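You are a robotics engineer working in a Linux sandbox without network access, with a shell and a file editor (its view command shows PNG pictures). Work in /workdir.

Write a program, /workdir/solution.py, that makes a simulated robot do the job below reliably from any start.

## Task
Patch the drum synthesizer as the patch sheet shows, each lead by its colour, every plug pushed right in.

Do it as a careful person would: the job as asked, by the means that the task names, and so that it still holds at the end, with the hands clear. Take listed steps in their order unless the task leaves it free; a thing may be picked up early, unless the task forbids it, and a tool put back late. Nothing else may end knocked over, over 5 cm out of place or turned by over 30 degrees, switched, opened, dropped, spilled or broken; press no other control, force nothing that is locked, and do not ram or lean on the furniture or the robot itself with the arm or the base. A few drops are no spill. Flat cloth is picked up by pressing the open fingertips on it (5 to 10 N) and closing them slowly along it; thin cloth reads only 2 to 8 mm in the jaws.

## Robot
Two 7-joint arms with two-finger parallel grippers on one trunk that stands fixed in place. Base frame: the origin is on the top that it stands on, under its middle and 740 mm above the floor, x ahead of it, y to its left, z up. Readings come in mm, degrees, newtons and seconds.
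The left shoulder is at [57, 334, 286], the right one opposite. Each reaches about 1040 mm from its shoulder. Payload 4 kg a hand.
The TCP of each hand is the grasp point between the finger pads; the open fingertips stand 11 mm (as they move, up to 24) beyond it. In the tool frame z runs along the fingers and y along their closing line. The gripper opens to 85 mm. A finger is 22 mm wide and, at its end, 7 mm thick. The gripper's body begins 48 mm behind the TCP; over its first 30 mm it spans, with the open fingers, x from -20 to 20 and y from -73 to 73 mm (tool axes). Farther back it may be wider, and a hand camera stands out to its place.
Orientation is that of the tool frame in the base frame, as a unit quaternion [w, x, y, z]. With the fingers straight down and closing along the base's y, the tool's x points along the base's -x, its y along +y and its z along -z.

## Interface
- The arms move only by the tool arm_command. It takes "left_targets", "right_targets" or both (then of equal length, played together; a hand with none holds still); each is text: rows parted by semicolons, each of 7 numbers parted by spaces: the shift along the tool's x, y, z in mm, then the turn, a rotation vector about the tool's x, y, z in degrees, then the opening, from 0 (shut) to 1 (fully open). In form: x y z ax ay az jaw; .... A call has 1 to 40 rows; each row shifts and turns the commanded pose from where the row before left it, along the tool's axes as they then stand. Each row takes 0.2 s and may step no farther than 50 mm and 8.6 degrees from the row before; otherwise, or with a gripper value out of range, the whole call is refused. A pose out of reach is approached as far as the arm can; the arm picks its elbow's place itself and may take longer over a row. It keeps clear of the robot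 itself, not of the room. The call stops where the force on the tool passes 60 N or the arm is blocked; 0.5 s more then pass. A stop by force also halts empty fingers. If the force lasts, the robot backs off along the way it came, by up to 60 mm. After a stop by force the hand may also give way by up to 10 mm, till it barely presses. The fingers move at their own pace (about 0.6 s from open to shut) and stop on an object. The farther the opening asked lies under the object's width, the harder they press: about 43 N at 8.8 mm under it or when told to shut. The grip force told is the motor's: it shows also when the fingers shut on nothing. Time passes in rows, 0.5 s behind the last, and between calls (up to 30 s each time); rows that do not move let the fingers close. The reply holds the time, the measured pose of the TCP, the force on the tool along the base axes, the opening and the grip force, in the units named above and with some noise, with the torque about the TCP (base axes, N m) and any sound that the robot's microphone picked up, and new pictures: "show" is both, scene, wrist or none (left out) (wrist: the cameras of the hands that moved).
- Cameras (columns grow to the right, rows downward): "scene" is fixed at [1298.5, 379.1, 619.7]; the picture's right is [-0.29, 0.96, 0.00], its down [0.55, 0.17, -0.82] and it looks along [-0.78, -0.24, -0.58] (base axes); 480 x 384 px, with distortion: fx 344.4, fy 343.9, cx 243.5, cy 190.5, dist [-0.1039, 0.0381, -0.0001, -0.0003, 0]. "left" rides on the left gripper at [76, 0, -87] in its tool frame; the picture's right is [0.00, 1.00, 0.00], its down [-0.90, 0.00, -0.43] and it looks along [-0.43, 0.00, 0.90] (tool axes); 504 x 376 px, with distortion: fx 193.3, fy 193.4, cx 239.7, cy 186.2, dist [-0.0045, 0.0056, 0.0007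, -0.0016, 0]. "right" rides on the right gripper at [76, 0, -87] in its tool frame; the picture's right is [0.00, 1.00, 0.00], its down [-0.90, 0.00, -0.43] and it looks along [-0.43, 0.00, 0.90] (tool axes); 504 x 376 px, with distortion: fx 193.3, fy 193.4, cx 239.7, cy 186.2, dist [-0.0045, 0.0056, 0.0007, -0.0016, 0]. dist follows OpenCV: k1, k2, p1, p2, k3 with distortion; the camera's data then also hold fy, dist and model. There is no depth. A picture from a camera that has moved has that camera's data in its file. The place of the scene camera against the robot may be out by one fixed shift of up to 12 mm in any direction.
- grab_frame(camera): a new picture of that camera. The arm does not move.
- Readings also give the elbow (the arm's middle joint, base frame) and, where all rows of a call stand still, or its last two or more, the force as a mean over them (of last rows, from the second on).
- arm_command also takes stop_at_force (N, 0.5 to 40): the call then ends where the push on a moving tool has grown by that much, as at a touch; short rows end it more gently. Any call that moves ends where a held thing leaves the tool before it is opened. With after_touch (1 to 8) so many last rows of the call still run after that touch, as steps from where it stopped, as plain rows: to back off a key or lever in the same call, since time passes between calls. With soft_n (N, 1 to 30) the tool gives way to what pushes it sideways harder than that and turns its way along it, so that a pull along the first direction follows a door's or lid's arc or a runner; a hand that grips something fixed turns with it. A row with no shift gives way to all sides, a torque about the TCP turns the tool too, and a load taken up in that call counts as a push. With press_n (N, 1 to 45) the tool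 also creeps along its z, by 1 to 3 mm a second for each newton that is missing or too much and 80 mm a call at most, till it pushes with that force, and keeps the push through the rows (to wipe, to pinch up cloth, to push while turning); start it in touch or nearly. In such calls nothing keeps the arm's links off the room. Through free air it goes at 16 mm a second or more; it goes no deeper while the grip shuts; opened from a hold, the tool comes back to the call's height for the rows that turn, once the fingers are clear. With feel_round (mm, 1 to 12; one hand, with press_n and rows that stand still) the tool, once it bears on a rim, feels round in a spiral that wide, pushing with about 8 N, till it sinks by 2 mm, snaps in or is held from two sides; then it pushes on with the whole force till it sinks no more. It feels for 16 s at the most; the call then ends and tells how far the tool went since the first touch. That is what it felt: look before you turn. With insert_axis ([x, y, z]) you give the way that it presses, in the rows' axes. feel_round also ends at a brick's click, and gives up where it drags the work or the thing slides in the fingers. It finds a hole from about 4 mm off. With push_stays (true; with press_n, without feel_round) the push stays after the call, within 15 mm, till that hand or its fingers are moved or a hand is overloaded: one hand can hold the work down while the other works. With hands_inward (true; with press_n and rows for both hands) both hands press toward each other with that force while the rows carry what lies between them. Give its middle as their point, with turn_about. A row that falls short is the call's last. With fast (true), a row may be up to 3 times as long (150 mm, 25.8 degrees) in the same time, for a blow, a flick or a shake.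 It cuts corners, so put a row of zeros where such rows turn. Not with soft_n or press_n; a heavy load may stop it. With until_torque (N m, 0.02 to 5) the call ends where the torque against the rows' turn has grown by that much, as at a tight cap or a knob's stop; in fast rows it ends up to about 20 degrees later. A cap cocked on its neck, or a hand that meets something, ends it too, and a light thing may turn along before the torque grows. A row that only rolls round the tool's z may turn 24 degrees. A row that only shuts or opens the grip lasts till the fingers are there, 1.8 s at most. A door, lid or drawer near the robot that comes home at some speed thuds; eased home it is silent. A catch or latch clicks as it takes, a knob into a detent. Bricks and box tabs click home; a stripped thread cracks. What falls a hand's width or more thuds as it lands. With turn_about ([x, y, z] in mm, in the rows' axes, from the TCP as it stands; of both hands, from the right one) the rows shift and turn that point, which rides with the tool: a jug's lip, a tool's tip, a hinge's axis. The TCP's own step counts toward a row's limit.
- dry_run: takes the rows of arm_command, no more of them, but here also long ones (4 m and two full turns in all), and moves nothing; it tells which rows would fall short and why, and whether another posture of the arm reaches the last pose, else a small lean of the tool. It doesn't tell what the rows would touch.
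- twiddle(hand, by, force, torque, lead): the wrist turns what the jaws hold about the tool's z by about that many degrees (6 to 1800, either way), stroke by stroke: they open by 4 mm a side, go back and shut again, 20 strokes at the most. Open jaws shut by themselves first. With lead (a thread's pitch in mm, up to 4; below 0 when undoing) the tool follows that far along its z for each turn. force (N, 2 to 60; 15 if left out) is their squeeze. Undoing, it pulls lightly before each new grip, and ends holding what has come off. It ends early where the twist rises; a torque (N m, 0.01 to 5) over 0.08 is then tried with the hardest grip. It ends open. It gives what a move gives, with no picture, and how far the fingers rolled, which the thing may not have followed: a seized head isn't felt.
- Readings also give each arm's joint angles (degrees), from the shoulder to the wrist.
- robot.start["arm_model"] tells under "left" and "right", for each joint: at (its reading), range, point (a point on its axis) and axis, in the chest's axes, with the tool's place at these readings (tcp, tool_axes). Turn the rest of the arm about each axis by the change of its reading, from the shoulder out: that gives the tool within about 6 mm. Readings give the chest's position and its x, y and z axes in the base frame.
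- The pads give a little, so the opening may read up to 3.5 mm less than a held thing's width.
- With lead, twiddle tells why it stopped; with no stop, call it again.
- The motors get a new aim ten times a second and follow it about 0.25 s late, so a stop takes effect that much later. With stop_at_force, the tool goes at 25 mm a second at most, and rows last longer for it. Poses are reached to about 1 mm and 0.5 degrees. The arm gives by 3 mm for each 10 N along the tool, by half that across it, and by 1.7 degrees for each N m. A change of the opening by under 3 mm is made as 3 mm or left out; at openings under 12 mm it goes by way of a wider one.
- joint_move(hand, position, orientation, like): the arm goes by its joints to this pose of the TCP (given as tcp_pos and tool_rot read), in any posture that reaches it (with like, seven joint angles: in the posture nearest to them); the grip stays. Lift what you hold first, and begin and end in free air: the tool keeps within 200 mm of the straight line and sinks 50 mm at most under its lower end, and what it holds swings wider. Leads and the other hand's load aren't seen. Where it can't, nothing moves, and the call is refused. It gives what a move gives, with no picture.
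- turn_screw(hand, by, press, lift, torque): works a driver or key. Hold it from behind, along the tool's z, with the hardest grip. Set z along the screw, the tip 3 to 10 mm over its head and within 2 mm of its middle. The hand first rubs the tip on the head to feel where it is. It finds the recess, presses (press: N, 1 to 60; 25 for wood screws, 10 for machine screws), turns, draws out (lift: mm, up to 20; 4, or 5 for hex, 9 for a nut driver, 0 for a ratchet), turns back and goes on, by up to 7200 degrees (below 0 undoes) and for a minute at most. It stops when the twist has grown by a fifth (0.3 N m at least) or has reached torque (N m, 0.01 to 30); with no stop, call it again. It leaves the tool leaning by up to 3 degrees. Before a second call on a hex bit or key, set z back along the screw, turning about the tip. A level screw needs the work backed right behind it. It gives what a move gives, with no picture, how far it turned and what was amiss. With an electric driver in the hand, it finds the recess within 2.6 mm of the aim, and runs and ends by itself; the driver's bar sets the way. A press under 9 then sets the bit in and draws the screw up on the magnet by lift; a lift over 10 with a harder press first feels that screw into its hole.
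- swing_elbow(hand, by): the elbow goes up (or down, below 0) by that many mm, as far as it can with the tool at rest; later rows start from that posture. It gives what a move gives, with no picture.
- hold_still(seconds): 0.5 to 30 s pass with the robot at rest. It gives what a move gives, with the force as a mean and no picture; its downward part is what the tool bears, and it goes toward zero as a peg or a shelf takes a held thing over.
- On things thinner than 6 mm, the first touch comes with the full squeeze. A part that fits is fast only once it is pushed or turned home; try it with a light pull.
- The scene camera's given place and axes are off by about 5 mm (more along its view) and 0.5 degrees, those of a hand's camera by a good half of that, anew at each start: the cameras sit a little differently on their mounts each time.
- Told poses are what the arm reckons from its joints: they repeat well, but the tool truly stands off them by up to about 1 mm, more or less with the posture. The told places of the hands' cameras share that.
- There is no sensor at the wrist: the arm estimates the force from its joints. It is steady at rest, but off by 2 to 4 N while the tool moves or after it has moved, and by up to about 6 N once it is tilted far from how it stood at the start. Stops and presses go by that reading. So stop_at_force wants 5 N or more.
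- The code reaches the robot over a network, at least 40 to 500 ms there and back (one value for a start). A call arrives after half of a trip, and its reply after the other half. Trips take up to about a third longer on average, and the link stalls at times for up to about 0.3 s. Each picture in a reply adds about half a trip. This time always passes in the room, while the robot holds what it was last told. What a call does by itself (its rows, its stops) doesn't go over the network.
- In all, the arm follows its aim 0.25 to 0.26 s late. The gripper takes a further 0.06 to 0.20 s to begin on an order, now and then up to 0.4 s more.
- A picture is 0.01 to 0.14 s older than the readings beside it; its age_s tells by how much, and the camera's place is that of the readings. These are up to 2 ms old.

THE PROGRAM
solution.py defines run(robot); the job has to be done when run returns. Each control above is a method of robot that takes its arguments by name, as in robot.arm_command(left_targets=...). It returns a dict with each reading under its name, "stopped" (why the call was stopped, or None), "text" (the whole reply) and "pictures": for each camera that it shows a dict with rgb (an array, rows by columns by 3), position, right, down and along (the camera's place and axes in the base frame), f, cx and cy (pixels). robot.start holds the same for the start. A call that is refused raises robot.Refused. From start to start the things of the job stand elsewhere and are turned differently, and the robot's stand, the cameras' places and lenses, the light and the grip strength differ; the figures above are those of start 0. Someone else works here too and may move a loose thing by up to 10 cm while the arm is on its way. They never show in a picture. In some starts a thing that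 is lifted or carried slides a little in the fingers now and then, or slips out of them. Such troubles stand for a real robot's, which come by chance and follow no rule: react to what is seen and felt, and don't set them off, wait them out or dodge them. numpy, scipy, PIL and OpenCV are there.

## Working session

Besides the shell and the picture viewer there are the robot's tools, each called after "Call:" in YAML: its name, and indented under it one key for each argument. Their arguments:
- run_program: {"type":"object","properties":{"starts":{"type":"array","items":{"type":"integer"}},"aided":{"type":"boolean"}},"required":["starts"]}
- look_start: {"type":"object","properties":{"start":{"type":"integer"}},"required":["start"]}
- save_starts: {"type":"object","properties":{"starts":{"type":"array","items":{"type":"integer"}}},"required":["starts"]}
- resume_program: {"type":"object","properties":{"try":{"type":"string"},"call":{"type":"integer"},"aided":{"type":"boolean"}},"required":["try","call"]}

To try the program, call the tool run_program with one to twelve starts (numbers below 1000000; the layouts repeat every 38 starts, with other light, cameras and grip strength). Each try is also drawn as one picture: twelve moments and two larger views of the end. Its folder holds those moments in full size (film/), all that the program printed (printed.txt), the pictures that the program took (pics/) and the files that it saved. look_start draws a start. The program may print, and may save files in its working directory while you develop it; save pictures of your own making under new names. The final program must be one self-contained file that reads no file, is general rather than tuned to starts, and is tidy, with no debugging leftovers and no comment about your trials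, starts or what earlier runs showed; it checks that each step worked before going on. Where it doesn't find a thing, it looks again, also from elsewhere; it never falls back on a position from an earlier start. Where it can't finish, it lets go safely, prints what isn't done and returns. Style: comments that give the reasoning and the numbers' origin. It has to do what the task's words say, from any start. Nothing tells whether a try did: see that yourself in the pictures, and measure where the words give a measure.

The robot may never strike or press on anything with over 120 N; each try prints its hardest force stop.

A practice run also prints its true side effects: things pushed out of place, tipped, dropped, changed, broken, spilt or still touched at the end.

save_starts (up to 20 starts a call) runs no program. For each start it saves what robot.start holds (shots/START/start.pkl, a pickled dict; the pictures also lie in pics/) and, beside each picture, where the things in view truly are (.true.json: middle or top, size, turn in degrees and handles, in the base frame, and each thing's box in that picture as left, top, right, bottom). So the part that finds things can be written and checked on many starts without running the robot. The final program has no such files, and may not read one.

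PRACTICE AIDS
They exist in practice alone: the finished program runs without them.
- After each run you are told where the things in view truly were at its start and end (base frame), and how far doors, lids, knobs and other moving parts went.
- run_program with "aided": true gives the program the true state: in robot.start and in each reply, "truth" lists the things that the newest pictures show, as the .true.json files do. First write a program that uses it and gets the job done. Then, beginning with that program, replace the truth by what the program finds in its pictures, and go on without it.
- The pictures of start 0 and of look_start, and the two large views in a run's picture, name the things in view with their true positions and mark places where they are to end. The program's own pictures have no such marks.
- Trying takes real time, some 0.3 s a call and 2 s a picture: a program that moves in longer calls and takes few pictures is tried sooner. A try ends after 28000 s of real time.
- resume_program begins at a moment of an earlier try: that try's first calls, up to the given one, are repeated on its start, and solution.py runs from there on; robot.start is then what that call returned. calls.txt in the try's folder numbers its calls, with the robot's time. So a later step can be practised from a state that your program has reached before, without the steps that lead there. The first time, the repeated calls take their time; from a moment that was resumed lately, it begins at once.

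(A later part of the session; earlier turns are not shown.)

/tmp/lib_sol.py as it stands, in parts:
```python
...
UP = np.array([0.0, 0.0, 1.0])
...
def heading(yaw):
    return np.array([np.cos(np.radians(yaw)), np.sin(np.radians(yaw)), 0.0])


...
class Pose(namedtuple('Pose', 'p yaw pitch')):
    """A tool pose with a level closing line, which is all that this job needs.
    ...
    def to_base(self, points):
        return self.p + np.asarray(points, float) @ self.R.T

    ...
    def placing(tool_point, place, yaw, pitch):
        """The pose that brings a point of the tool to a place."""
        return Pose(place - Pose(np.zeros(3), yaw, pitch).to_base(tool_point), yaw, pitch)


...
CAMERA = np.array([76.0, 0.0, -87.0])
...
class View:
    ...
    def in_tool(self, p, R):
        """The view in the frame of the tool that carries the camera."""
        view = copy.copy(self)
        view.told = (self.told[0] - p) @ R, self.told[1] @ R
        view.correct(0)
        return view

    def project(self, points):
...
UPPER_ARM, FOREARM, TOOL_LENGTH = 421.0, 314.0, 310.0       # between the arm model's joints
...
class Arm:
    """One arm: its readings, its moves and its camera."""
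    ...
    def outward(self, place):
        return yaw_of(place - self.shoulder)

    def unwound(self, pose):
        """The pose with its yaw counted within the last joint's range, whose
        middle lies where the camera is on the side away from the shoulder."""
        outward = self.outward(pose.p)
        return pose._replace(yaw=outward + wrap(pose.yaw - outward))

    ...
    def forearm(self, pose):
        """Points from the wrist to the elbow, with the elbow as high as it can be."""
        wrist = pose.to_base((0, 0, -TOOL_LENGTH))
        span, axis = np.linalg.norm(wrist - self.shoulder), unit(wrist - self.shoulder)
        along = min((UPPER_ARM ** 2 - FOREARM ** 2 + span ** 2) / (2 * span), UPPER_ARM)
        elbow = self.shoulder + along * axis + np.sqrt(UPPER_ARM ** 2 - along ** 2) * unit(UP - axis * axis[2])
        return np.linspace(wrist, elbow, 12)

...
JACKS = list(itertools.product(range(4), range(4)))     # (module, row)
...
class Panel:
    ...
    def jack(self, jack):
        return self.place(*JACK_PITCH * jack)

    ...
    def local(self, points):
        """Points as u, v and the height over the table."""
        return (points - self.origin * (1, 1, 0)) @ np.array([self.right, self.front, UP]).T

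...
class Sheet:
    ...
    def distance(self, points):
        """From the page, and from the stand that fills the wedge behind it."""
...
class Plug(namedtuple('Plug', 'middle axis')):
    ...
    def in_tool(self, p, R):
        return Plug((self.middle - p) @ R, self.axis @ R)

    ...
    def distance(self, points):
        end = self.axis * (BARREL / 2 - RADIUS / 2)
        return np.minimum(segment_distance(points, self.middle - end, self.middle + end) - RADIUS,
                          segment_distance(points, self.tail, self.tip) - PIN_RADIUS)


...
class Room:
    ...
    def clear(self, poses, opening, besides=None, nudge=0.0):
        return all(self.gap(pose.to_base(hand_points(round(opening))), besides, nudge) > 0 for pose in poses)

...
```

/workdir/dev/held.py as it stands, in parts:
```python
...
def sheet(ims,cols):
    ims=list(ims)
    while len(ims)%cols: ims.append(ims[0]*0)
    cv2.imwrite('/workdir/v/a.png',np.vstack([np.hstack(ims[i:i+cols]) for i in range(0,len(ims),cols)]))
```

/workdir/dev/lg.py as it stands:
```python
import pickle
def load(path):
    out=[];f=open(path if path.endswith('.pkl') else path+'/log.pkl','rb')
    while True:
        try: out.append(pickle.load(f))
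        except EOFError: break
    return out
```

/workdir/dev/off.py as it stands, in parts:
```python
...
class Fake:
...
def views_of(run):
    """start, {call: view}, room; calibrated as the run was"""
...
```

```bash
cd /workdir; cat src/30_panel.py; ls dev /tmp/*.pkl; ls
```

```text
# ---------------------------------------------------------------------------
# The synthesizer and its patch sheet. Both carry the same drawing; its sizes
# were measured in calibrated pictures. On the drawing u runs to the right and
# v to the front, from the first jack of the first module.
# ---------------------------------------------------------------------------

JACK_PITCH = np.array([56.0, 46.0])
JACKS = list(itertools.product(range(4), range(4)))     # (module, row)
KNOB_V = -47.0
PANEL_Z = 61.0                                          # a 50 mm case on an 11 mm board
BOARD_Z = 11.0
DRAWING_MIDDLE = np.array([84.0, 48.0])
MODULE_COLOURS = np.array([(238, 220, 178), (172, 190, 190), (235, 186, 146), (186, 196, 138)], np.float32)
MOUNT_ERROR = np.repeat([2.0, 0.3], 3)                  # as the interface tells them
POSTURE_ERROR = np.repeat([0.6, 0.12], 3)
SHEET_SCALE = 1.08
SHEET_LEAN = 30.0
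SHEET_EDGES = ((-48.0, -114.0), (378.0, 191.0))         # an A3 page, in mm from its first jack


def drawing(u, v, frame):
    """The panel's coloured modules, jacks and knobs inside a frame of one colour."""
    module = np.clip(np.round(u / JACK_PITCH[0]), 0, 3)
    row = np.clip(np.round(v / JACK_PITCH[1]), 0, 3)
    du = u - module * JACK_PITCH[0]
    image = MODULE_COLOURS[module.astype(int)]
    image[np.hypot(du, v - row * JACK_PITCH[1]) < 5.5] = 70
    image[np.hypot(du, v - KNOB_V) < 10.5] = 50
    off = np.maximum(np.abs(u - DRAWING_MIDDLE[0]) - 112, np.abs(v - DRAWING_MIDDLE[1]) - 116)
    image[off > 0] = 50
    image[off > 6] = frame
    return image, (off < 11).astype(np.float32)


def tints(rgb):
    """Log brightness and two log colour ratios: a cast only shifts these."""
    r, g, b = np.moveaxis(np.log(rgb + 12.0), -1, 0)
    return np.stack([(r + g + b) / 6, (r - b) * 2, (g - (r + b) / 2) * 4], -1).astype(np.float32)


def likeness(image, template, mask):
    """Normalised correlation of a masked colour template at every place."""
    n = mask.sum()
    template = (template - np.tensordot(mask, template, 2) / n) * mask[..., None]
    power = cv2.matchTemplate((image * image).sum(2), mask, cv2.TM_CCORR)
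    for channel in cv2.split(image):
        power -= cv2.matchTemplate(channel, mask, cv2.TM_CCORR) ** 2 / n
    match = cv2.matchTemplate(image, template.astype(np.float32), cv2.TM_CCORR)
    return match / np.sqrt(np.maximum(power, n * 0.02) * (template ** 2).sum())


def peak(scores):
    """The highest value and its column and row, to a fraction of a cell."""
    j, i = np.unravel_index(scores.argmax(), scores.shape)
    place = np.array([i, j], float)
    for k, line in enumerate((scores[j, max(i - 1, 0):i + 2], scores[max(j - 1, 0):j + 2, i])):
        if len(line) == 3:
            place[k] += (line[0] - line[2]) / (2 * (line[0] + line[2] - 2 * line[1]) - 1e-9)
    return scores[j, i], place


class Panel:
    """Where the synthesizer stands."""

    def __init__(self, origin, yaw):
        self.origin, self.yaw = np.array(origin, float), yaw
        self.right, self.front = heading(yaw), heading(yaw - 90)

    def place(self, u, v, z=None):
        p = self.origin + u * self.right + v * self.front
        return p if z is None else np.array([p[0], p[1], z])

    def jack(self, jack):
        return self.place(*JACK_PITCH * jack)

    def grid(self, us, vs):
        return plane_grid(self.origin, self.right, self.front, us, vs)

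    def local(self, points):
        """Points as u, v and the height over the table."""
        return (points - self.origin * (1, 1, 0)) @ np.array([self.right, self.front, UP]).T

    @property
    def middle(self):
        return self.place(*DRAWING_MIDDLE)

    @staticmethod
    def around(middle, yaw):
        return Panel(middle - Panel(np.zeros(3), yaw).middle, yaw)

    def moved(self, shift, swing):
        return Panel.around(self.middle + (*shift, 0), self.yaw + swing)


def search_panel(view, middle, reach, yaws, cell):
    """Looks for the panel in a top view of its plane; gives a score and a Panel."""
    n = int(175 / cell)
    span = np.arange(-int(reach / cell) - n, int(reach / cell) + n + 1) * cell
    grid = plane_grid(np.array([*middle[:2], PANEL_Z]), heading(0), heading(90), span, span)
    image = tints(view.sample(view.rgb, grid))
    seen = view.sample(view.seen, grid) > 0.5
    if not seen.any():
        return 0.0, None
    image[~seen] = image[seen].mean(0)
    offsets = plane_grid(np.zeros(3), heading(0), heading(90), *[np.arange(-n, n + 1) * cell] * 2)
    best = 0.0, None
    for yaw in yaws:
        right, front = heading(yaw), heading(yaw - 90)
        template, mask = drawing(offsets @ right + DRAWING_MIDDLE[0], offsets @ front + DRAWING_MIDDLE[1], 50)
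        score, place = peak(likeness(image, tints(cv2.GaussianBlur(template, (0, 0), 0.8)), mask))
        if score > best[0]:
            best = score, Panel.around(grid[n, n] + (*place * cell, 0), yaw)
    return best


def spot_jacks(view, panel, reach, jacks=JACKS):
    """The pixels of the empty jacks that lie within reach of where they should."""
    cell, half = 0.5, 10.0
    span = np.arange(-half - reach, half + reach + cell / 2, cell)
    grey = view.rgb.mean(2)
    found = {}
    for jack in jacks:
        centre = panel.jack(jack)
        grid = plane_grid(centre, panel.right, panel.front, span, span)
        n = int(round(reach / cell))
        if view.sample(view.seen, grid[n:-n, n:-n]).min() < 0.5:
            continue
        # A 7 mm hole in a grey 15 mm ring, blurred as the camera's pixels blur it.
        r = np.hypot(*np.meshgrid(span[n:-n], span[n:-n]))
        ring = np.select([r < 3.5, r < 7.5], [0.0, 0.55], 1.0).astype(np.float32)
        pixels = view.project([centre, centre + panel.right, centre + panel.front])
        blur = np.clip(0.8 / cell / np.linalg.norm(pixels[1:] - pixels[0], axis=1), 0.7, 6)
        ring = cv2.GaussianBlur(ring, (0, 0), blur[0], sigmaY=blur[1])
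        score, place = peak(cv2.matchTemplate(view.sample(grey, grid), ring, cv2.TM_CCOEFF_NORMED))
        du, dv = place * cell - reach
        if score > 0.85 and max(abs(du), abs(dv)) < reach - cell:
            found[jack] = view.project(centre + du * panel.right + dv * panel.front)
    return found


def jack_misses(view, panel, jacks):
    """In units of the 0.25 pixels to which a jack is found."""
    return (view.project([panel.jack(j) for j in jacks]) - list(jacks.values())).ravel() / 0.25


def adjust(panel, sightings, mount_error=np.zeros(6)):
    """Fits the panel's pose to the jacks seen in views, and with it the camera's
    mount, by as much as that may be off.

    Each view may be off a little by itself, since the arm stands off its told
    pose. Gives the panel, the mount's change and the rms miss in pixels.
    """
    spread = np.r_[10.0, 10.0, 2.0, mount_error, np.tile(POSTURE_ERROR, len(sightings))]

    def unpack(offsets):
        x = offsets * spread
        return panel.moved(x[:2], x[2]), x[3:9], x[9:].reshape(-1, 6)

    def misses(offsets):
        trial, mount, postures = unpack(offsets)
        for (view, _), posture in zip(sightings, postures):
            view.correct(mount + posture)
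        return np.concatenate([jack_misses(view, trial, jacks) for view, jacks in sightings] + [offsets])

    best = least_squares(misses, spread * 0, loss='soft_l1').x
    return *unpack(best)[:2], 0.25 * np.sqrt(np.mean(misses(best)[:-len(spread)] ** 2))


def white_balance(views, face):
    """The gains that give the modules on the panel or the sheet their own colours.
    Glare only adds light, so the darker half of the samples is used."""
    steps = np.arange(4)
    grid = face.grid(np.add.outer(steps * JACK_PITCH[0], (-18, 18)).ravel(), steps * JACK_PITCH[1])
    ratios = np.vstack([(view.sample(view.rgb, grid) / np.repeat(MODULE_COLOURS, 2, 0))
                        [view.sample(view.seen, grid) > 0.5] for view in views])
    if len(ratios) < 8:
        return np.ones(3, np.float32)
    level = ratios.mean(1)
    return (1 / np.median(ratios[level <= np.median(level)], 0)).astype(np.float32)


class Sheet:
    """Where the patch sheet stands: its first jack, its turn and its lean."""

    def __init__(self, origin, yaw, lean):
        self.origin, self.yaw, self.lean = np.array(origin, float), yaw, lean
        self.right = heading(yaw)
        self.down = heading(yaw - 90) * np.sin(np.radians(lean)) - UP * np.cos(np.radians(lean))
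        self.normal = np.cross(self.down, self.right)

    def grid(self, us, vs):
        return plane_grid(self.origin, self.right * SHEET_SCALE, self.down * SHEET_SCALE, us, vs)

    @property
    def corners(self):
        return plane_grid(self.origin, self.right, self.down, *zip(*SHEET_EDGES)).reshape(-1, 3)

    def distance(self, points):
        """From the page, and from the stand that fills the wedge behind it."""
        (left, top), (right, bottom) = SHEET_EDGES
        local = (points - self.origin) @ np.array([self.right, self.down, self.normal]).T
        depth = 5 + np.clip(local[..., 1] - top, 0, None) * np.tan(np.radians(self.lean))
        local[..., 2] = np.where(local[..., 2] < 0, np.minimum(local[..., 2] + depth, 0), local[..., 2])
        return box_distance(local, (left, top, -1), (right, bottom + 20, 1))


def search_sheet(view, panel):
    """Looks for the sheet, which stands on the table behind the synthesizer."""
    cell = 4.0
    us, vs = np.arange(-44, 213, cell), np.arange(-80, 177, cell)
    template, mask = drawing(*np.meshgrid(us, vs), (225, 205, 185))
    template = tints(cv2.GaussianBlur(template, (0, 0), 0.8))
    # The dots, which differ from patch to patch, are left out of the match.
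    for jack in JACKS:
        mask[np.hypot(*np.meshgrid(us - jack[0] * JACK_PITCH[0], vs - jack[1] * JACK_PITCH[1])) < 13] = 0
    image = tints(view.rgb)
    best = 0.0, None
    wide, tall = np.arange(-500, 400, cell), np.arange(-120, 217, cell)
    height = SHEET_EDGES[1][1] * np.cos(np.radians(SHEET_LEAN))
    for swing, v in itertools.product(range(-24, 25, 4), range(-400, -150, 15)):
        sheet = Sheet(panel.place(-200, v, height), panel.yaw + swing, SHEET_LEAN)
        score, place = peak(likeness(view.sample(image, sheet.grid(wide, tall)), template, mask))
        if score > best[0]:
            du, dv = place * cell + (wide[0] - us[0], tall[0] - vs[0])
            best = score, Sheet(sheet.grid([du], [dv])[0, 0], sheet.yaw, sheet.lean)
    if best[1] is None:
        return best

    def unlike(x):
        return -likeness(view.sample(image, Sheet(x[:3], *x[3:]).grid(us, vs)), template, mask)[0, 0]

    x = np.r_[best[1].origin, best[1].yaw, best[1].lean]
    fit = minimize(unlike, x, method='Nelder-Mead', options=dict(
        initial_simplex=np.vstack([x, x + np.diag([6, 6, 6, 3, 3])]), xatol=0.2, fatol=1e-4))
    return -fit.fun, Sheet(fit.x[:3], *fit.x[3:])
/tmp/007_start0.pkl
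/tmp/008_start10.pkl
/tmp/008_start19.pkl
/tmp/008_start4.pkl
/tmp/F.pkl
/tmp/c0.pkl
/tmp/c1.pkl
/tmp/find22.pkl
/tmp/held.pkl
/tmp/held22.pkl
/tmp/ref22.pkl
/tmp/seat22.pkl

dev:
base0.py
calls.py
down.py
down2.py
e1.py
e2.py
e3.py
e4.py
e5.py
elbow.py
f2.py
feas.py
geo.py
h2.py
h3.py
h4.py
h5.py
handpic.py
held.py
hp.py
lay.py
layouts.pkl
lg.py
lim.py
mkfind.py
mkheld.py
mkseat.py
mkstate.py
mock.py
n.sh
near.py
off.py
old_arm.py
pics.py
pp.py
rec.py
s1.py
s2.py
seat.py
show.py
t_held.py
t_lie.py
t_plug.py
t_track.py
tk.py
why.py
x1.py
__pycache__
b.sh
dev
mont.py
pics
runs
shots
solution.py
src
src_018
src_old1
start0
t1.py
t2.py
t3.py
t4.py
t5.py
tr.py
v
```

```bash
cd /workdir; cat dev/f2.py | head -60; python - <<'E'
import pickle,numpy as np
C=pickle.load(open('/tmp/c0.pkl','rb'))+pickle.load(open('/tmp/c1.pkl','rb'))
print(len(C)); print(C[0])
E
```

```text
exec(open('/workdir/dev/held.py').read())
import itertools as it
def fcases():
    D=pickle.load(open('/tmp/find22.pkl','rb'))
    for run,cs in it.groupby(D,lambda c:c[0]):
        st,B,room=views_of(run);seen=set()
        for _,m,col,seated,T in cs:
            v=B[m];key=(col,len(seated),*np.round(v.position/15),*[round(t[0][0]) for t in T])
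            if key in seen: continue
            seen.add(key);room.seated=seated;yield run,m,col,room,v,T
2199
('022_start0', 63, 'blue', 0, np.float32(1.4401256), array([0.41816524, 0.37013105, 0.03513366, 0.42108616, 0.2924227 ,
       0.18392326, 0.4       , 0.37084147], dtype=float32), array([0.40116662, 0.3848794 , 0.02863841, 0.41542974, 0.2594905 ,
       0.20094682, 0.4       , 0.35956463], dtype=float32), (np.float64(1.001230176737761), 70), (np.float64(1.0601224901568027), 70), 11.0, array([-114.7420126 ,  156.17711546,   18.        ]))
```

```bash
cd /workdir; cat dev/mkfind.py | head -30; python - <<'E'
import pickle,numpy as np,collections
np.set_printoptions(precision=2,suppress=True,linewidth=200)
C=pickle.load(open('/tmp/c0.pkl','rb'))+pickle.load(open('/tmp/c1.pkl','rb'))
# true: flat or sloped within 12mm
for col in ('blue','green','yellow','red','white','purple'):
    X=[c for c in C if c[2]==col]
    T=[c for c in X if min(c[7][0],c[8][0])<8]; F=[c for c in X if min(c[7][0],c[8][0])>25]
    def q(a,p): return np.percentile(a,p).round(2) if len(a) else None
    print(col,len(T),len(F))
    print('  true filt',q([c[4] for c in T],[0,2,10,50]),'flat',q([c[5].sum() for c in T],[0,2,10,50]),'slope',q([c[6].sum() for c in T],[0,2,10,50]))
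    print('  false filt',q([c[4] for c in F],[50,90,98,100]),'flat',q([c[5].sum() for c in F],[50,90,98,100]),'slope',q([c[6].sum() for c in F],[50,90,98,100]))
E
```

```text
exec(open('/workdir/dev/off.py').read())
import re
out=[]
for run in sys.argv[2:]:
    st,B,room=views_of(run);S=states(run);P=room.panel;N=notes(run);last={}
    for n,v in B.items():
        for t in v.truth or []:
            if 'plug' not in t['name'] and 'lead' not in t['name']:
                c=np.array(t['centre']);k=t['name']
                if k in last and np.linalg.norm(c-last[k])>3 and 'knob' not in k: print(run,n,k,last[k],c)
                last[k]=c
    for i,(n,col,d) in enumerate(S):
        end=S[i+1][0] if i+1<len(S) else 10**9
        stop=min([int(l.split()[0][1:]) for l in N if l.startswith('#') and l.split()[2] in('plan','TROUBLE') and n<int(l.split()[0][1:])<=end]+[end])
        for m,v in B.items():
            if n<m<=stop and v.name=='left':
                T=[(np.array(t['centre']),t['tilt']) for t in v.truth if 'plug' in t['name'] and not(62<t['centre'][2]<72 and t['tilt']<10)]
                out.append((run,m,col,d['seated'],T))
pickle.dump(out,open(sys.argv[1],'wb'));print(len(out),set(last))
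blue 20 169
  true filt [1.32 1.32 1.39 1.43] flat [1.85 1.91 2.01 2.38] slope [1.83 1.87 1.97 2.36]
  false filt [0.7  0.89 1.02 1.04] flat [0.31 0.92 1.29 1.43] slope [0.3  0.93 1.32 1.37]
green 21 147
  true filt [1.04 1.06 1.14 1.27] flat [-0.3   0.42  1.67  2.02] slope [0.1  0.65 1.63 2.  ]
  false filt [0.62 0.82 0.91 0.96] flat [0.14 1.   1.52 1.93] slope [0.18 0.86 1.57 1.93]
yellow 24 202
  true filt [1.23 1.23 1.28 1.48] flat [2.52 2.54 2.62 2.86] slope [2.47 2.5  2.59 2.87]
  false filt [0.7  0.98 1.09 1.18] flat [0.66 1.24 2.12 3.11] slope [0.73 1.41 2.1  3.11]
red 92 406
  true filt [1.15 1.17 1.32 1.52] flat [1.63 1.93 2.49 2.98] slope [1.72 1.89 2.46 2.94]
  false filt [0.74 1.05 1.16 1.26] flat [0.56 1.19 1.56 1.85] slope [0.57 1.27 1.57 2.07]
white 102 662
  true filt [1.17 1.22 1.3  1.63] flat [0.8  1.15 2.06 3.04] slope [1.25 1.36 2.14 3.06]
  false filt [1.1  1.24 1.33 1.41] flat [1.04 1.75 2.1  2.48] slope [1.09 1.77 2.12 2.54]
purple 0 338
  true filt None flat None slope None
  false filt [0.78 1.09 1.3  1.39] flat [0.44 1.1  2.08 2.42] slope [0.53 1.22 2.08 2.43]
```

```bash
cd /workdir; python - <<'E'
import pickle,numpy as np,collections
np.set_printoptions(precision=2,suppress=True,linewidth=200)
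C=pickle.load(open('/tmp/c0.pkl','rb'))+pickle.load(open('/tmp/c1.pkl','rb'))
def q(a,p): return np.percentile(a,p).round(2) if len(a) else None
X=[c for c in C if c[2]=='white']
for g in (0,11,61):
    T=[c for c in X if c[8][0]<8 and c[9]==g]; F=[c for c in X if min(c[7][0],c[8][0])>25 and c[9]==g]
    print(g,len(T),len(F),'T',q([c[4]+c[6].sum() for c in T],[0,2,10,50]),'F',q([c[4]+c[6].sum() for c in F],[50,90,98,100]))
print('weak true')
for c in sorted([c for c in C if c[8][0]<8],key=lambda c:c[6].sum())[:14]: print(c[0],c[1],c[2],c[3],round(c[4],2),c[6],round(c[6].sum(),2),round(c[5].sum(),2),c[8][1],c[9],c[10].round())
print('strong false')
for c in sorted([c for c in C if c[8][0]>25 and c[2]!='purple' and c[6][-2]>0.1],key=lambda c:-c[6].sum())[:25]: print(c[0],c[1],c[2],c[3],round(c[4],2),c[6],round(c[6].sum(),2),round(c[8][0]),c[9],c[10].round())
E
```

```text
0 89 107 T [2.51 3.54 4.14 4.71] F [2.13 2.61 3.33 3.44]
11 8 108 T [2.61 2.65 2.8  3.51] F [2.46 3.09 3.44 3.71]
61 5 447 T [2.7  2.73 2.82 3.21] F [2.19 2.86 3.24 3.52]
weak true
022_start28 621 white 0 1.25 [ 0.26  0.23 -0.05  0.09  0.35  0.01  0.27  0.09] 1.25 1.14 61 0.0 [ 227. -106.    7.]
022_start28 600 white 0 1.6 [ 0.37  0.32 -0.05  0.35 -0.21 -0.03  0.4   0.13] 1.28 0.91 61 11.0 [ 221. -105.   18.]
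022_start7 513 white 1 1.25 [ 0.02  0.21  0.28  0.22 -0.13  0.53 -0.09  0.32] 1.36 1.37 83 11.0 [ 174. -107.   18.]
022_start28 590 white 0 1.58 [ 0.38  0.33  0.    0.36 -0.2   0.05  0.4   0.04] 1.37 0.8 61 11.0 [ 222. -105.   18.]
022_start14 150 green 0 1.1 [0.08 0.1  0.06 0.17 0.15 0.22 0.3  0.4 ] 1.48 1.51 65 11.0 [-112.   74.   18.]
022_start14 696 white 0 1.22 [-0.05  0.37 -0.12  0.12  0.19  0.22  0.37  0.38] 1.48 1.49 90 61.0 [40. 76. 68.]
022_start19 232 green 0 1.14 [0.07 0.14 0.27 0.22 0.14 0.23 0.16 0.4 ] 1.63 1.68 80 0.0 [298.  30.   7.]
022_start14 144 green 0 1.35 [0.17 0.19 0.11 0.18 0.18 0.06 0.38 0.4 ] 1.66 1.67 65 11.0 [-105.   84.   18.]
022_start19 669 red 0 1.19 [ 0.41  0.22  0.27 -0.1   0.17  0.33  0.05  0.39] 1.72 1.63 66 0.0 [267.  -5.   7.]
022_start14 720 white 0 1.27 [0.01 0.31 0.25 0.13 0.12 0.1  0.4  0.4 ] 1.72 1.74 90 61.0 [40. 72. 68.]
022_start14 761 white 0 1.47 [0.18 0.5  0.   0.21 0.07 0.   0.4  0.37] 1.73 1.77 90 61.0 [42. 73. 68.]
022_start0 566 white 0 1.65 [0.37 0.56 0.   0.   0.19 0.   0.26 0.38] 1.76 1.76 90 0.0 [413.  12.   7.]
022_start14 723 white 0 1.45 [0.18 0.51 0.   0.26 0.06 0.   0.4  0.36] 1.78 1.83 90 61.0 [43. 73. 68.]
022_start4 150 green 0 1.14 [ 0.16  0.21 -0.09  0.27  0.12  0.4   0.36  0.4 ] 1.82 1.84 67 11.0 [-115.   75.   18.]
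strong false
022_start19 325 yellow 1 1.18 [0.39 0.41 0.54 0.23 0.35 0.4  0.39 0.4 ] 3.11 99 11.0 [-10. 189.  18.]
022_start25 474 white 6 1.17 [ 0.35  0.55  0.49 -0.03  0.18  0.23  0.36  0.4 ] 2.54 99 11.0 [-36. -88.  18.]
022_start19 368 yellow 2 0.98 [0.29 0.12 0.42 0.35 0.49 0.24 0.37 0.2 ] 2.48 99 0.0 [ 17. 207.   7.]
022_start19 789 white 8 1.06 [0.33 0.03 0.45 0.29 0.26 0.51 0.19 0.4 ] 2.46 99 61.0 [162. -44.  68.]
022_start14 593 white 8 1.08 [0.28 0.27 0.21 0.35 0.23 0.37 0.28 0.37] 2.37 77 0.0 [250. -76.   7.]
022_start19 713 white 7 1.14 [ 0.26  0.48  0.09  0.32 -0.07  0.48  0.4   0.4 ] 2.36 99 61.0 [191. -55.  68.]
022_start19 766 white 5 1.15 [ 0.22  0.54  0.44 -0.07 -0.    0.47  0.33  0.38] 2.32 99 11.0 [ 26. -81.  18.]
022_start10 710 white 3 1.19 [0.18 0.47 0.43 0.03 0.17 0.32 0.29 0.4 ] 2.3 99 61.0 [ -8. -64.  68.]
022_start19 368 yellow 1 1.09 [-0.19  0.05  0.52  0.5   0.22  0.44  0.34  0.4 ] 2.29 99 11.0 [-24. 177.  18.]
022_start14 761 white 7 1.08 [0.35 0.47 0.41 0.03 0.06 0.23 0.35 0.36] 2.26 96 0.0 [-11. 218.   7.]
022_start19 761 white 3 1.1 [0.28 0.53 0.07 0.02 0.2  0.44 0.31 0.4 ] 2.24 99 61.0 [152. -61.  68.]
022_start19 789 white 3 1.19 [0.01 0.42 0.14 0.22 0.48 0.18 0.39 0.39] 2.22 99 0.0 [ 119. -115.    7.]
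022_start14 723 white 7 1.05 [0.34 0.49 0.41 0.03 0.04 0.13 0.37 0.35] 2.16 98 0.0 [ -8. 217.   7.]
022_start19 713 white 8 1.13 [ 0.19  0.56 -0.    0.3  -0.13  0.56  0.4   0.28] 2.15 99 61.0 [ 81. -56.  68.]
022_start19 761 white 1 1.28 [ 0.19  0.45  0.1   0.28 -0.08  0.43  0.37  0.4 ] 2.14 99 61.0 [192. -58.  68.]
022_start19 325 yellow 6 0.81 [0.37 0.46 0.07 0.07 0.09 0.3  0.34 0.4 ] 2.11 99 0.0 [ 26. 213.   7.]
022_start10 690 white 2 1.22 [0.34 0.31 0.4  0.04 0.02 0.2  0.4  0.4 ] 2.11 99 61.0 [154. -63.  68.]
022_start19 364 yellow 1 1.13 [ 0.44  0.15  0.44 -0.17  0.07  0.47  0.31  0.38] 2.11 99 11.0 [-19. 174.  18.]
022_start7 466 white 8 0.91 [ 0.12  0.56  0.08  0.36 -0.08  0.47  0.3   0.28] 2.09 99 61.0 [194. -52.  68.]
022_start10 775 white 2 1.19 [ 0.39  0.29  0.37 -0.    0.03  0.2   0.4   0.39] 2.08 99 61.0 [153. -63.  68.]
022_start14 593 white 6 1.08 [0.24 0.4  0.44 0.08 0.26 0.4  0.25 0.02] 2.08 61 11.0 [223. -63.  18.]
022_start10 601 red 4 0.79 [0.16 0.   0.12 0.22 0.53 0.34 0.3  0.4 ] 2.07 99 11.0 [-42. -42.  18.]
022_start28 604 white 6 1.15 [-0.12  0.32  0.21  0.43  0.35  0.34  0.31  0.22] 2.06 99 61.0 [ 24. -56.  68.]
022_start10 707 white 5 1.21 [ 0.44 -0.04  0.04  0.44 -0.09  0.48  0.39  0.4 ] 2.06 99 11.0 [-66. -53.  18.]
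022_start7 509 white 2 1.05 [ 0.13  0.5   0.04  0.29 -0.09  0.47  0.31  0.4 ] 2.05 99 61.0 [191. -54.  68.]
```

```bash
cd /workdir; ls runs | tr '\n' ' '; echo; cat dev/n.sh; grep -hE "entry|press|eased|comb|boost" runs/022_start4/notes.txt 2>/dev/null | cut -c1-190 | head -60 || ls runs/022_start4
```

```text
018_start0 018_start10 018_start19 018_start25 018_start31 018_start4 019_start0 020_start0 021_start19 021_start25 021_start4 022_start0 022_start1 022_start10 022_start14 022_start19 022_start25 022_start28 022_start31 022_start4 022_start7 
#!/bin/bash
# n.sh run first last [exclude-regex]
awk -v a=$2 -v b=$3 '{n=substr($1,2)+0} n>=a&&n<=b' runs/$1/notes.txt | grep -v -E "${4:-elbow}" | sed -e 's/, dtype=float32//g' -e 's/stopped in row . (left hand): //' -e 's/; the commanded pose is now the measured one//' -e 's/(left hand): //' -e 's/the force on the tool changed by as much/F/' -e 's/it sank and bears again, or is held from two sides/sank/' -e 's/  */ /g' | cut -c1-${5:-200}
#49 87s   entry (1, 2) -34.31 [  2.9   0.8 -23.9] [-0.3 -4.7 -1. ] [ 2.4 -4.1 -0.7] 13.50  it sank and bears again, or is held from
#56 97s   press 3.60 7.50 -1.40 8.10 [ 0.5 -1.1] [-11.1   4.5  44.9] heard: snap
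#57 99s   eased -1.40 8.10 [-1.4 -1.6 23.3]
#87 156s   entry (2, 0) -31.73 [  0.8  -0.2 -18. ] [ 0.  -3.4  0.1] [ 2.7 -0.9 -2.6] 13.50  it sank and bears again, or is held from
#94 170s   press 8.90 7.50 -2.00 8.10 [ 0.8 -0.5] [-11.9   0.2  44.7] heard: snap
#95 172s   eased -2.00 8.10 [-0.9 -1.7 19.8]
#129 239s   entry (2, 1) -36.85 [  1.1   1.3 -18.7] [-0.5 -2.  -0.5] [ 2.3 -1.9 -0.8] 14.00  it sank and bears again, or is held from
#136 249s   press 10.30 8.10 -1.30 8.10 [ 0.4 -1.7] [-10.8   4.   43.1] heard: snap
#137 251s   eased -1.30 8.10 [-2.5 -0.5 22.5]
#173 326s   entry (3, 1) -28.21 [  0.6   0.4 -18.7] [-0.5 -1.2 -0.4] [ 2.2 -2.5 -1.5] 14.00  it sank and bears again, or is held from
#180 336s   press 9.90 7.50 9.30 8.10 [ 1.7 -0.9] [-14.9   0.3  44.1] 
#181 337s   boost 1.00 8.10 [-0.3 -2.   2.8] heard: snap stopped in row 4 (left hand): the force on the tool passed its limit at 62 N (the readings are from after the stop); the commanded po
#182 339s   eased 1.00 8.10 [-0.2 -2.   3.1]
#213 396s   entry (1, 1) -39.90 [  0.7   2.6 -21.7] [-1.3 -3.4  0. ] [ 0.7 -1.2 -1.6] 14.00  it sank and bears again, or is held from
#220 406s   press 6.70 8.10 -1.40 8.10 [ 0.7 -0.8] [-8.7  5.9 44.2] heard: snap
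#221 408s   eased -1.40 8.10 [-1.8  1.9 23.5]
#256 480s   entry (3, 0) -38.89 [  0.6   0.2 -19.2] [-0.2 -0.1 -0.4] [ 3.3 -2.  -0.5] 14.00  it sank and bears again, or is held from
#263 490s   press 9.10 7.50 -1.50 8.10 [ 1.3 -1.1] [-12.5   1.2  43.4] heard: snap
#264 492s   eased -1.50 8.10 [-1.8 -0.9 23.4]
#295 562s   entry (2, 2) -51.87 [-2.8  3.  -8.6] [-3.2 -0.5 -2.9] [ 2.8 -4.5  7.5] 14.00  
#296 572s   entry (2, 2) -51.87 [ -8.5   1.6 -31.9] [-8.5  0.8  1.2] [ 1.8 -1.9  1.8] 14.00  it sank and bears again, or is held from
#311 592s   entry (2, 2) -38.92 [  0.7  -0.6 -40.6] [ 0.6 -2.6 -0.4] [ 2.1 -1.   1.4] 13.50  it sank and bears again, or is held from
#323 613s   entry (2, 2) -40.17 [  2.3  -0.6 -43.5] [ 0.3  0.8 -2.6] [ 2.1 -0.9  1.6] 13.50  it sank and bears again, or is held from
#373 718s   entry (2, 2) -42.78 [  0.3  -0.2 -17.9] [-0.1 -1.2 -0.7] [ 5.  -2.5 -0.7] 14.00  it sank and bears again, or is held from
#380 728s   press 10.40 8.10 9.80 8.10 [ 1.1 -2.2] [-15.6   2.7  44.1] 
#381 729s   boost -1.90 8.10 [ 1.1 -1.4 -0.8] heard: snap stopped in row 4 (left hand): the force on the tool passed its limit at 60 N (the readings are from after the stop); the commanded p
#382 731s   eased -1.90 8.10 [-1.3 -0.9  1.9]
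#437 831s   entry (3, 3) -25.93 [ -0.    0.1 -19.4] [ 0.2 -0.6  0.6] [-3.1 -0.1 -1.3] 13.50  it sank and bears again, or is held from
#444 841s   press 8.30 7.50 -0.10 8.10 [ 1.  -0.6] [-11.9   0.3  38.4] 
#445 842s   eased 1.40 8.10 [-6.4  0.2 27.7]
#479 905s   entry (1, 0) -25.92 [  0.   -1.  -18.3] [ 0.7 -1.7  0. ] [-0.4 -0.4  0. ] 14.00  it sank and bears again, or is held from
#486 915s   press 10.00 8.10 -1.90 8.10 [0.9 0.9] [-9.9  3.  42.6] heard: snap
#487 916s   eased -1.80 8.10 [-0.4  0.1 18.6]
#543 1042s   entry (0, 0) -26.91 [  1.1   0.7 -20.3] [-0.1 -0.9 -0.1] [ 0.7 -1.7 -1.4] 14.00  it sank and bears again, or is held from
#550 1052s   press 8.80 7.50 -1.40 8.10 [ 1.6 -0.7] [-9.9  7.6 45.1] heard: snap
#551 1054s   eased -1.40 8.10 [-1.2  1.2 19.5]
#585 1127s   entry (2, 3) -30.61 [  0.7  -0.5 -18.1] [ 0.  -0.8  0.2] [-0.1 -2.  -1.9] 14.00  it sank and bears again, or is held from
#592 1137s   press 9.70 8.10 9.30 8.10 [1.6 0. ] [-13.7   4.5  44.3] 
#593 1138s   boost -1.90 8.10 [ 1.7 -0.9  0.3] heard: snap stopped in row 4 (left hand): the force on the tool passed its limit at 60 N (the readings are from after the stop); the commanded 
#594 1140s   eased -1.90 8.10 [ 0.  -0.8  1.8]
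#627 1214s   entry (0, 1) -46.48 [ 1.  -4.4 -5.6] [-0.8 -2.1  0.7] [-1.7 -2.2 -5.8] 14.00  it sank and bears again, or is held from
#639 1246s   entry (0, 1) -53.31 [  4.1   1.9 -17.3] [ 1.4  0.6 -1.7] [-0.9 -0.6 -1.8] 13.50  it sank and bears again, or is held from
#646 1257s   press 10.60 7.50 8.40 8.10 [1.7 0.7] [-12.4   5.8  44.3] 
#647 1259s   boost -1.70 8.10 [-4.7  3.1 30.5] heard: snap None
#648 1260s   eased -1.70 8.10 [ 0.8 -0.5 14. ]
```

```bash
cd /workdir; cat dev/s2.py; cat dev/mkseat.py; cat dev/off.py; cat dev/mkstate.py; cat dev/mock.py | head -70
```

```text
exec(open('/workdir/dev/held.py').read())
def scases(path='/tmp/seat22.pkl'):
    for c in pickle.load(open(path,'rb')):
        v=View.__new__(View);v.__dict__=dict(c['view']);v.rgb=v.rgb.astype(np.float32);v.seen=v.seen.astype(np.float32);v.correct(0);c['v']=v
        yield c
exec(open('/workdir/dev/off.py').read())
out=[]
for run in sys.argv[2:]:
    st,B,room=views_of(run);S=states(run);P=room.panel
    for n,v in B.items():
        if v.name!='left': continue
        past=[s for s in S if s[0]<=n]
        if not past: continue
        seated=past[-1][2]['seated'];H={}
        for t in v.truth or []:
            if 'plug' in t['name']:
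                u,w,z=P.local(np.array(t['centre']));j=(round(u/56),round(w/46))
                if j in seated and np.hypot(u-j[0]*56,w-j[1]*46)<8 and 62<z<85 and t.get('tilt',0)<12: H[j]=z-65
        room.seated=seated
        if len(seated)>=4 and v.position[2]<300:
            P2=Panel(*past[-1][2]['panel'])
            for j,col in seated.items():
                m=P2.jack(j)+UP*14;d=m-v.position;el=np.degrees(np.arcsin(-d[2]/np.linalg.norm(d)));uv=v.project(m)
                if el<62 and np.linalg.norm(d)<360 and 15<uv[0]<489 and 15<uv[1]<361 and d@v.axes[2]>0 and v.seen[int(uv[1]),int(uv[0])]>0:
                    x0,y0=max(int(uv[0])-60,0),max(int(uv[1])-60,0);lens={k:x for k,x in v.lens.items() if k!='rgb'};lens['cx']-=x0;lens['cy']-=y0
                    out.append(dict(run=run,call=n,jack=j,colour=col,h=H.get(j),el=el,dist=np.linalg.norm(d),place=P2.jack(j),
                      view=dict(name=v.name,lens=lens,mount=v.mount,rgb=v.rgb[y0:y0+120,x0:x0+120].astype(np.float16),told=v.told,seen=v.seen[y0:y0+120,x0:x0+120].astype(np.uint8))))
pickle.dump(out,open(sys.argv[1],'wb'));print(len(out),sum(c['h'] is not None and c['h']>2 for c in out))
"""offline helpers"""
import sys,glob,pickle,json,numpy as np
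sys.path.insert(0,'/workdir/dev')
from lg import load
src=''.join(open(f).read() for f in sorted(glob.glob('/workdir/src/*.py')))
open('/tmp/lib_sol.py','w').write(src)
exec(compile(src,'/tmp/lib_sol.py','exec'))
def note(*a): pass
np.set_printoptions(precision=1,suppress=True,linewidth=200)
class Fake:
    class Refused(Exception): pass
    def __init__(s,start): s.start=start
def shot(n): return pickle.load(open(f'/workdir/shots/{n}/start.pkl','rb'))
def states(run): return [(int(l.split(' ',2)[0]),l.split(' ',2)[1],eval(l.split(' ',2)[2])) for l in open(f'/workdir/runs/{run}/states.txt')]
def views_of(run):
    """start, {call: view}, room; calibrated as the run was"""
    L=load('/workdir/runs/'+run);rd=dict(L[0][2]);arms={n:Arm(Fake(L[0][2]),n,rd) for n in ('left','right')};out={}
    d=states(run)[0][2];cal={n:(np.array(g,np.float32),np.array(m)) for n,m,g,o in d['arms']}
    for i,(n,k,r) in enumerate(L):
        if n=='dry_run' or 'refused' in r: continue
        rd.update(r)
        if n=='grab_frame':
            c=k['camera'];v=View(c,r['pictures'][c],*cal.get(c,()));v.call=i;v.truth=r.get('truth');v.rd=dict(rd)
            if c in arms: v.hide(arms[c].parts())
            out[i]=v
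    room=Room(Panel(*d['panel']));room.sheet=Sheet(*d['sheet'])
    return L[0][2],out,room
def notes(run): return open(f'/workdir/runs/{run}/notes.txt').read().splitlines()
import sys
# mkstate.py run call -> /tmp/state.py with the state saved at that call
for l in open(f'/workdir/runs/{sys.argv[1]}/states.txt'):
    if l.split(' ',1)[0]==sys.argv[2]: open('/tmp/state.py','w').write('_STATE='+l.split(' ',2)[2]);print('ok',l.split(' ',2)[1]);break
else: print('no such state')
"""kinematic mock for shaking out exceptions: perception replaced by made-up plugs"""
exec(open('/workdir/dev/off.py').read())
def note(*a): print(*[str(x)[:60] for x in a][:6])
st=shot(0)
class Mock:
    class Refused(Exception): pass
    def __init__(s): s.start=st;s.rd={k:v for k,v in st.items() if k.startswith(('left','right'))};s.t=0
    def out(s,**k): return dict(s.rd,text='',stopped=None,**k)
    def dry_run(s,**k): return {'text':'ok'}
    def arm_command(s,**k):
        n='left' if 'left_targets' in k else 'right'
        p=np.array(s.rd[n+'_tcp_pos'],float);R=Rotation.from_quat(s.rd[n+'_tool_rot'],scalar_first=True).as_matrix()
        rows=np.array([r.split() for r in k[n+'_targets'].split(';')],float);assert len(rows)<=40
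        for r in rows:
            assert np.linalg.norm(r[:3])<=50 and np.linalg.norm(r[3:6])<=8.6,r
            p=p+R@r[:3];R=R@turn(r[3:6]);s.t+=max(0.2,np.linalg.norm(r[:3])/25 if 'stop_at_force' in k else 0)
        s.t+=0.5
        if 'feel_round' in k: p[2]-=20
        elif 'press_n' in k: p[2]=61+28+24
        if k.get('stop_at_force') and rows[0,2]>1.5 and abs(rows[-1,6]*85-10.5)<.1: p[2]=61+28+24
        if len(rows)==5 and rows[0,6]==0 and not k.get('stop_at_force') and abs(R[2,2])>.99: p[2]=61+28+24
        s.rd[n+'_tcp_pos']=p;s.rd[n+'_tool_rot']=Rotation.from_matrix(R).as_quat(scalar_first=True);s.rd[n+'_gripper_width']=rows[-1,6]*85 or 14
        return s.out()
    def joint_move(s,hand,position,orientation,like): s.rd[hand+'_tcp_pos']=position;s.rd[hand+'_tool_rot']=orientation;return s.out()
    def swing_elbow(s,**k): return s.out()
    def grab_frame(s,camera): return s.out(pictures=st['pictures'])
m=Mock();j=Job(m);j.find_panel(View('scene',st['pictures']['scene']));P=j.panel
j.room.sheet=Sheet(P.place(-200,-270,165),P.yaw,30)
j.patch={'red':[(0,0),(1,0)],'blue':[(1,2),(2,0)],'yellow':[(1,1),(3,0)],'green':[(2,1),(3,1)],'white':[(0,1),(2,3)],'purple':[(2,2),(3,3)]}
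S={'red':[[269,-134],[287,-191]],'white':[[390,64],[415,9]],'yellow':[[-276,145],[-238,99]],'blue':[[-87,99],[-125,145]],'green':[[-162,99],[-200,145]],'purple':[[-351,145],[-313,99]]}
def mk(u,v,a=0): p=P.place(u,v);return Plug(np.r_[p[:2],j.room.ground(p)+7],heading(j.front+a))
def search_plugs(view,c,g): return [mk(*x) for x in S[c]] if not j.room.anchors(c) else [mk(-105,60,-70) if S[c][0][0]<0 else mk(303,-139,114)]
def fit_plug(views,c,g,*a): return g,np.ones((len(views),8))
fit_held=lambda v,c,g:g
j.follow_panel=lambda *a:True
j.take_stock();j.work();print(len(j.home),m.t)
```

```bash
cd /workdir; cat > /tmp/st.py <<'E'
exec(open('/workdir/dev/off.py').read())
for run in ('022_start0','022_start19','022_start4','022_start31'):
    st,B,room=views_of(run);P=room.panel
    a=Arm(Fake(st),'left',dict(st))
    print(run,P.middle,P.yaw,a.shoulder,a.outward(P.middle),np.linalg.norm((P.middle-a.shoulder)[:2]),P.local(room.sheet.corners).round().tolist())
    if run not in ('022_start0','022_start19'): continue
    v0=next(v for v in B.values() if v.name=='left' and v.rd['left_gripper_width']>80)
    rd=dict(v0.rd);b=Arm(Fake(st),'left',rd);vt=v0.in_tool(b.p,b.R)
    pts=np.array([P.jack(j)+UP*14 for j in JACKS])
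    for az in range(0,360,30):
        res=[]
        C=P.middle+heading(P.yaw+az)*190;C[2]=245
        for dy in range(-180,180,15):
          for pitch in range(-40,66,5):
            pose=a.unwound(Pose.placing(CAMERA,C,P.yaw+az+180+dy,pitch))
            if np.linalg.norm(pose.to_base((0,0,-TOOL_LENGTH))-a.shoulder)>715 or abs(pose.yaw-a.outward(pose.p))>150: continue
            uv=vt.project((pts-pose.p)@pose.R);ok=(uv>12).all(1)&(uv<(492,364)).all(1)
            ii=np.clip(uv.astype(int),0,(503,375));ok&=vt.seen[ii[:,1],ii[:,0]]>0
            if ok.sum()>=10 and room.clear([pose],85) and room.sheet.distance(a.forearm(pose)).min()>60: res.append((int(ok.sum()),dy,pitch))
        res.sort(key=lambda r:(-r[0],abs(r[1]),abs(r[2])))
        print(az,len(res),res[:9])
E
python /tmp/st.py
```

```text
022_start0 [588.7 152.3  61. ] 46.99215365579384 [ 56.9 334.3 286. ] -18.89179644445763 562.0930324760541 [[-321.0, -357.0, 265.0], [103.0, -312.0, 265.0], [-337.0, -201.0, 3.0], [86.0, -156.0, 3.0]]
0 103 [(16, 45, 40), (16, 45, 45), (16, 45, 50), (16, 45, 55), (16, 135, -15), (16, 135, -20), (16, -135, -25), (16, -135, -30), (16, -150, -20)]
30 135 [(16, 0, 45), (16, 0, 50), (16, 0, 55), (16, 0, 60), (16, 0, 65), (16, -15, 45), (16, 15, 45), (16, -15, 50), (16, 15, 50)]
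60 123 [(16, 0, 45), (16, 0, 50), (16, 0, 55), (16, 0, 60), (16, 0, 65), (16, -15, 45), (16, 15, 45), (16, -15, 50), (16, 15, 50)]
90 51 [(16, 135, -25), (16, 135, -30), (16, 150, -25), (16, 150, -30), (16, 150, -35), (16, 150, -40), (16, 165, -20), (16, 165, -25), (16, 165, -30)]
120 79 [(16, 0, 45), (16, 15, 45), (16, 15, 50), (16, 15, 55), (16, -30, 40), (16, 30, 45), (16, 30, 50), (16, 30, 55), (16, -45, 40)]
150 107 [(16, 0, 45), (16, 0, 50), (16, 0, 55), (16, 0, 60), (16, 0, 65), (16, -15, 45), (16, 15, 45), (16, -15, 50), (16, 15, 50)]
180 144 [(16, 0, 45), (16, 0, 50), (16, 0, 55), (16, 0, 60), (16, 0, 65), (16, -15, 45), (16, 15, 45), (16, -15, 50), (16, 15, 50)]
210 125 [(16, -15, 45), (16, -15, 50), (16, -15, 55), (16, -15, 60), (16, -30, 40), (16, -30, 45), (16, -30, 50), (16, -30, 55), (16, -30, 60)]
240 53 [(15, -135, -15), (15, 150, -5), (15, -150, -10), (15, 150, -10), (15, -150, -15), (15, 150, -15), (15, 165, -5), (15, 165, -10), (15, -165, -15)]
270 19 [(15, -150, -5), (15, -165, -5), (14, -180, 0), (14, -180, -5), (13, -135, 0), (13, -135, -5), (13, -135, 5), (13, -150, 0), (13, 150, 0)]
300 13 [(14, -165, 0), (13, 135, 5), (13, 150, 0), (12, -150, 0), (12, 165, 0), (11, -135, 5), (11, -180, 0), (10, 120, 10), (10, 120, 20)]
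330 36 [(15, -165, -5), (14, 135, -5), (14, 165, -5), (13, 120, 0), (13, 120, -5), (13, 150, 0), (13, 150, -5), (13, 150, -10), (13, -180, -5)]
022_start19 [505.9 324.8  61. ] 90.50793483311124 [ 62.5 334.6 285.8] -1.261241501363504 443.46592600733476 [[-389.0, -294.0, 264.0], [37.0, -300.0, 264.0], [-387.0, -136.0, 3.0], [39.0, -142.0, 3.0]]
0 152 [(16, 0, 45), (16, 0, 50), (16, 0, 55), (16, 0, 60), (16, 0, 65), (16, -15, 45), (16, 15, 45), (16, -15, 50), (16, 15, 50)]
30 143 [(16, 0, 45), (16, 0, 50), (16, 0, 55), (16, 0, 60), (16, 0, 65), (16, -15, 45), (16, 15, 45), (16, -15, 50), (16, 15, 50)]
60 110 [(16, 0, 45), (16, 0, 50), (16, 0, 55), (16, 0, 60), (16, 0, 65), (16, -15, 45), (16, 15, 45), (16, -15, 50), (16, 15, 50)]
90 43 [(16, -15, 45), (16, -15, 50), (16, -15, 55), (16, -15, 60), (16, -15, 65), (16, -30, 65), (16, -45, 65), (15, 135, -20), (14, -135, -10)]
120 67 [(16, 15, 45), (16, 30, 45), (16, 30, 50), (16, 30, 55), (16, 45, 50), (16, -150, -30), (16, -150, -35), (16, -165, -20), (16, -165, -25)]
150 120 [(16, 0, 45), (16, 0, 50), (16, 0, 55), (16, 0, 60), (16, 0, 65), (16, -15, 45), (16, 15, 45), (16, -15, 50), (16, 15, 50)]
180 141 [(16, 0, 45), (16, 0, 50), (16, 0, 55), (16, 0, 60), (16, 0, 65), (16, -15, 45), (16, 15, 45), (16, -15, 50), (16, 15, 50)]
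210 130 [(16, -15, 45), (16, -15, 50), (16, -30, 40), (16, -30, 45), (16, -30, 50), (16, -30, 55), (16, -30, 60), (16, -45, 40), (16, -45, 45)]
240 107 [(16, 135, -20), (16, 135, -25), (16, -150, -20), (16, 150, -20), (16, -150, -25), (16, 150, -25), (16, -150, -30), (16, 150, -30), (16, 165, -20)]
270 105 [(16, 150, -15), (16, -150, -20), (16, 150, -20), (16, -150, -25), (16, 150, -25), (16, -150, -30), (16, 150, -30), (16, -165, -15), (16, 165, -15)]
300 116 [(16, 60, 35), (16, -150, -20), (16, 150, -20), (16, -150, -25), (16, 150, -25), (16, -150, -30), (16, 150, -30), (16, 150, -35), (16, -165, -20)]
330 140 [(16, 15, 45), (16, 15, 50), (16, 15, 55), (16, 15, 60), (16, 30, 40), (16, 30, 45), (16, 30, 50), (16, 30, 55), (16, 30, 60)]
022_start4 [580.3 138.7  61. ] 44.249256629111805 [ 56.8 334.  285.7] -20.456537130062184 558.7248522065308 [[-332.0, -300.0, 266.0], [93.0, -336.0, 266.0], [-319.0, -147.0, 3.0], [106.0, -183.0, 3.0]]
022_start31 [613.7 174.8  61. ] 47.257125738053176 [ 56.9 334.2 285.9] -15.970478666691632 579.1449441944587 [[-364.0, -366.0, 263.0], [56.0, -293.0, 263.0], [-391.0, -208.0, 3.0], [28.0, -135.0, 3.0]]
```

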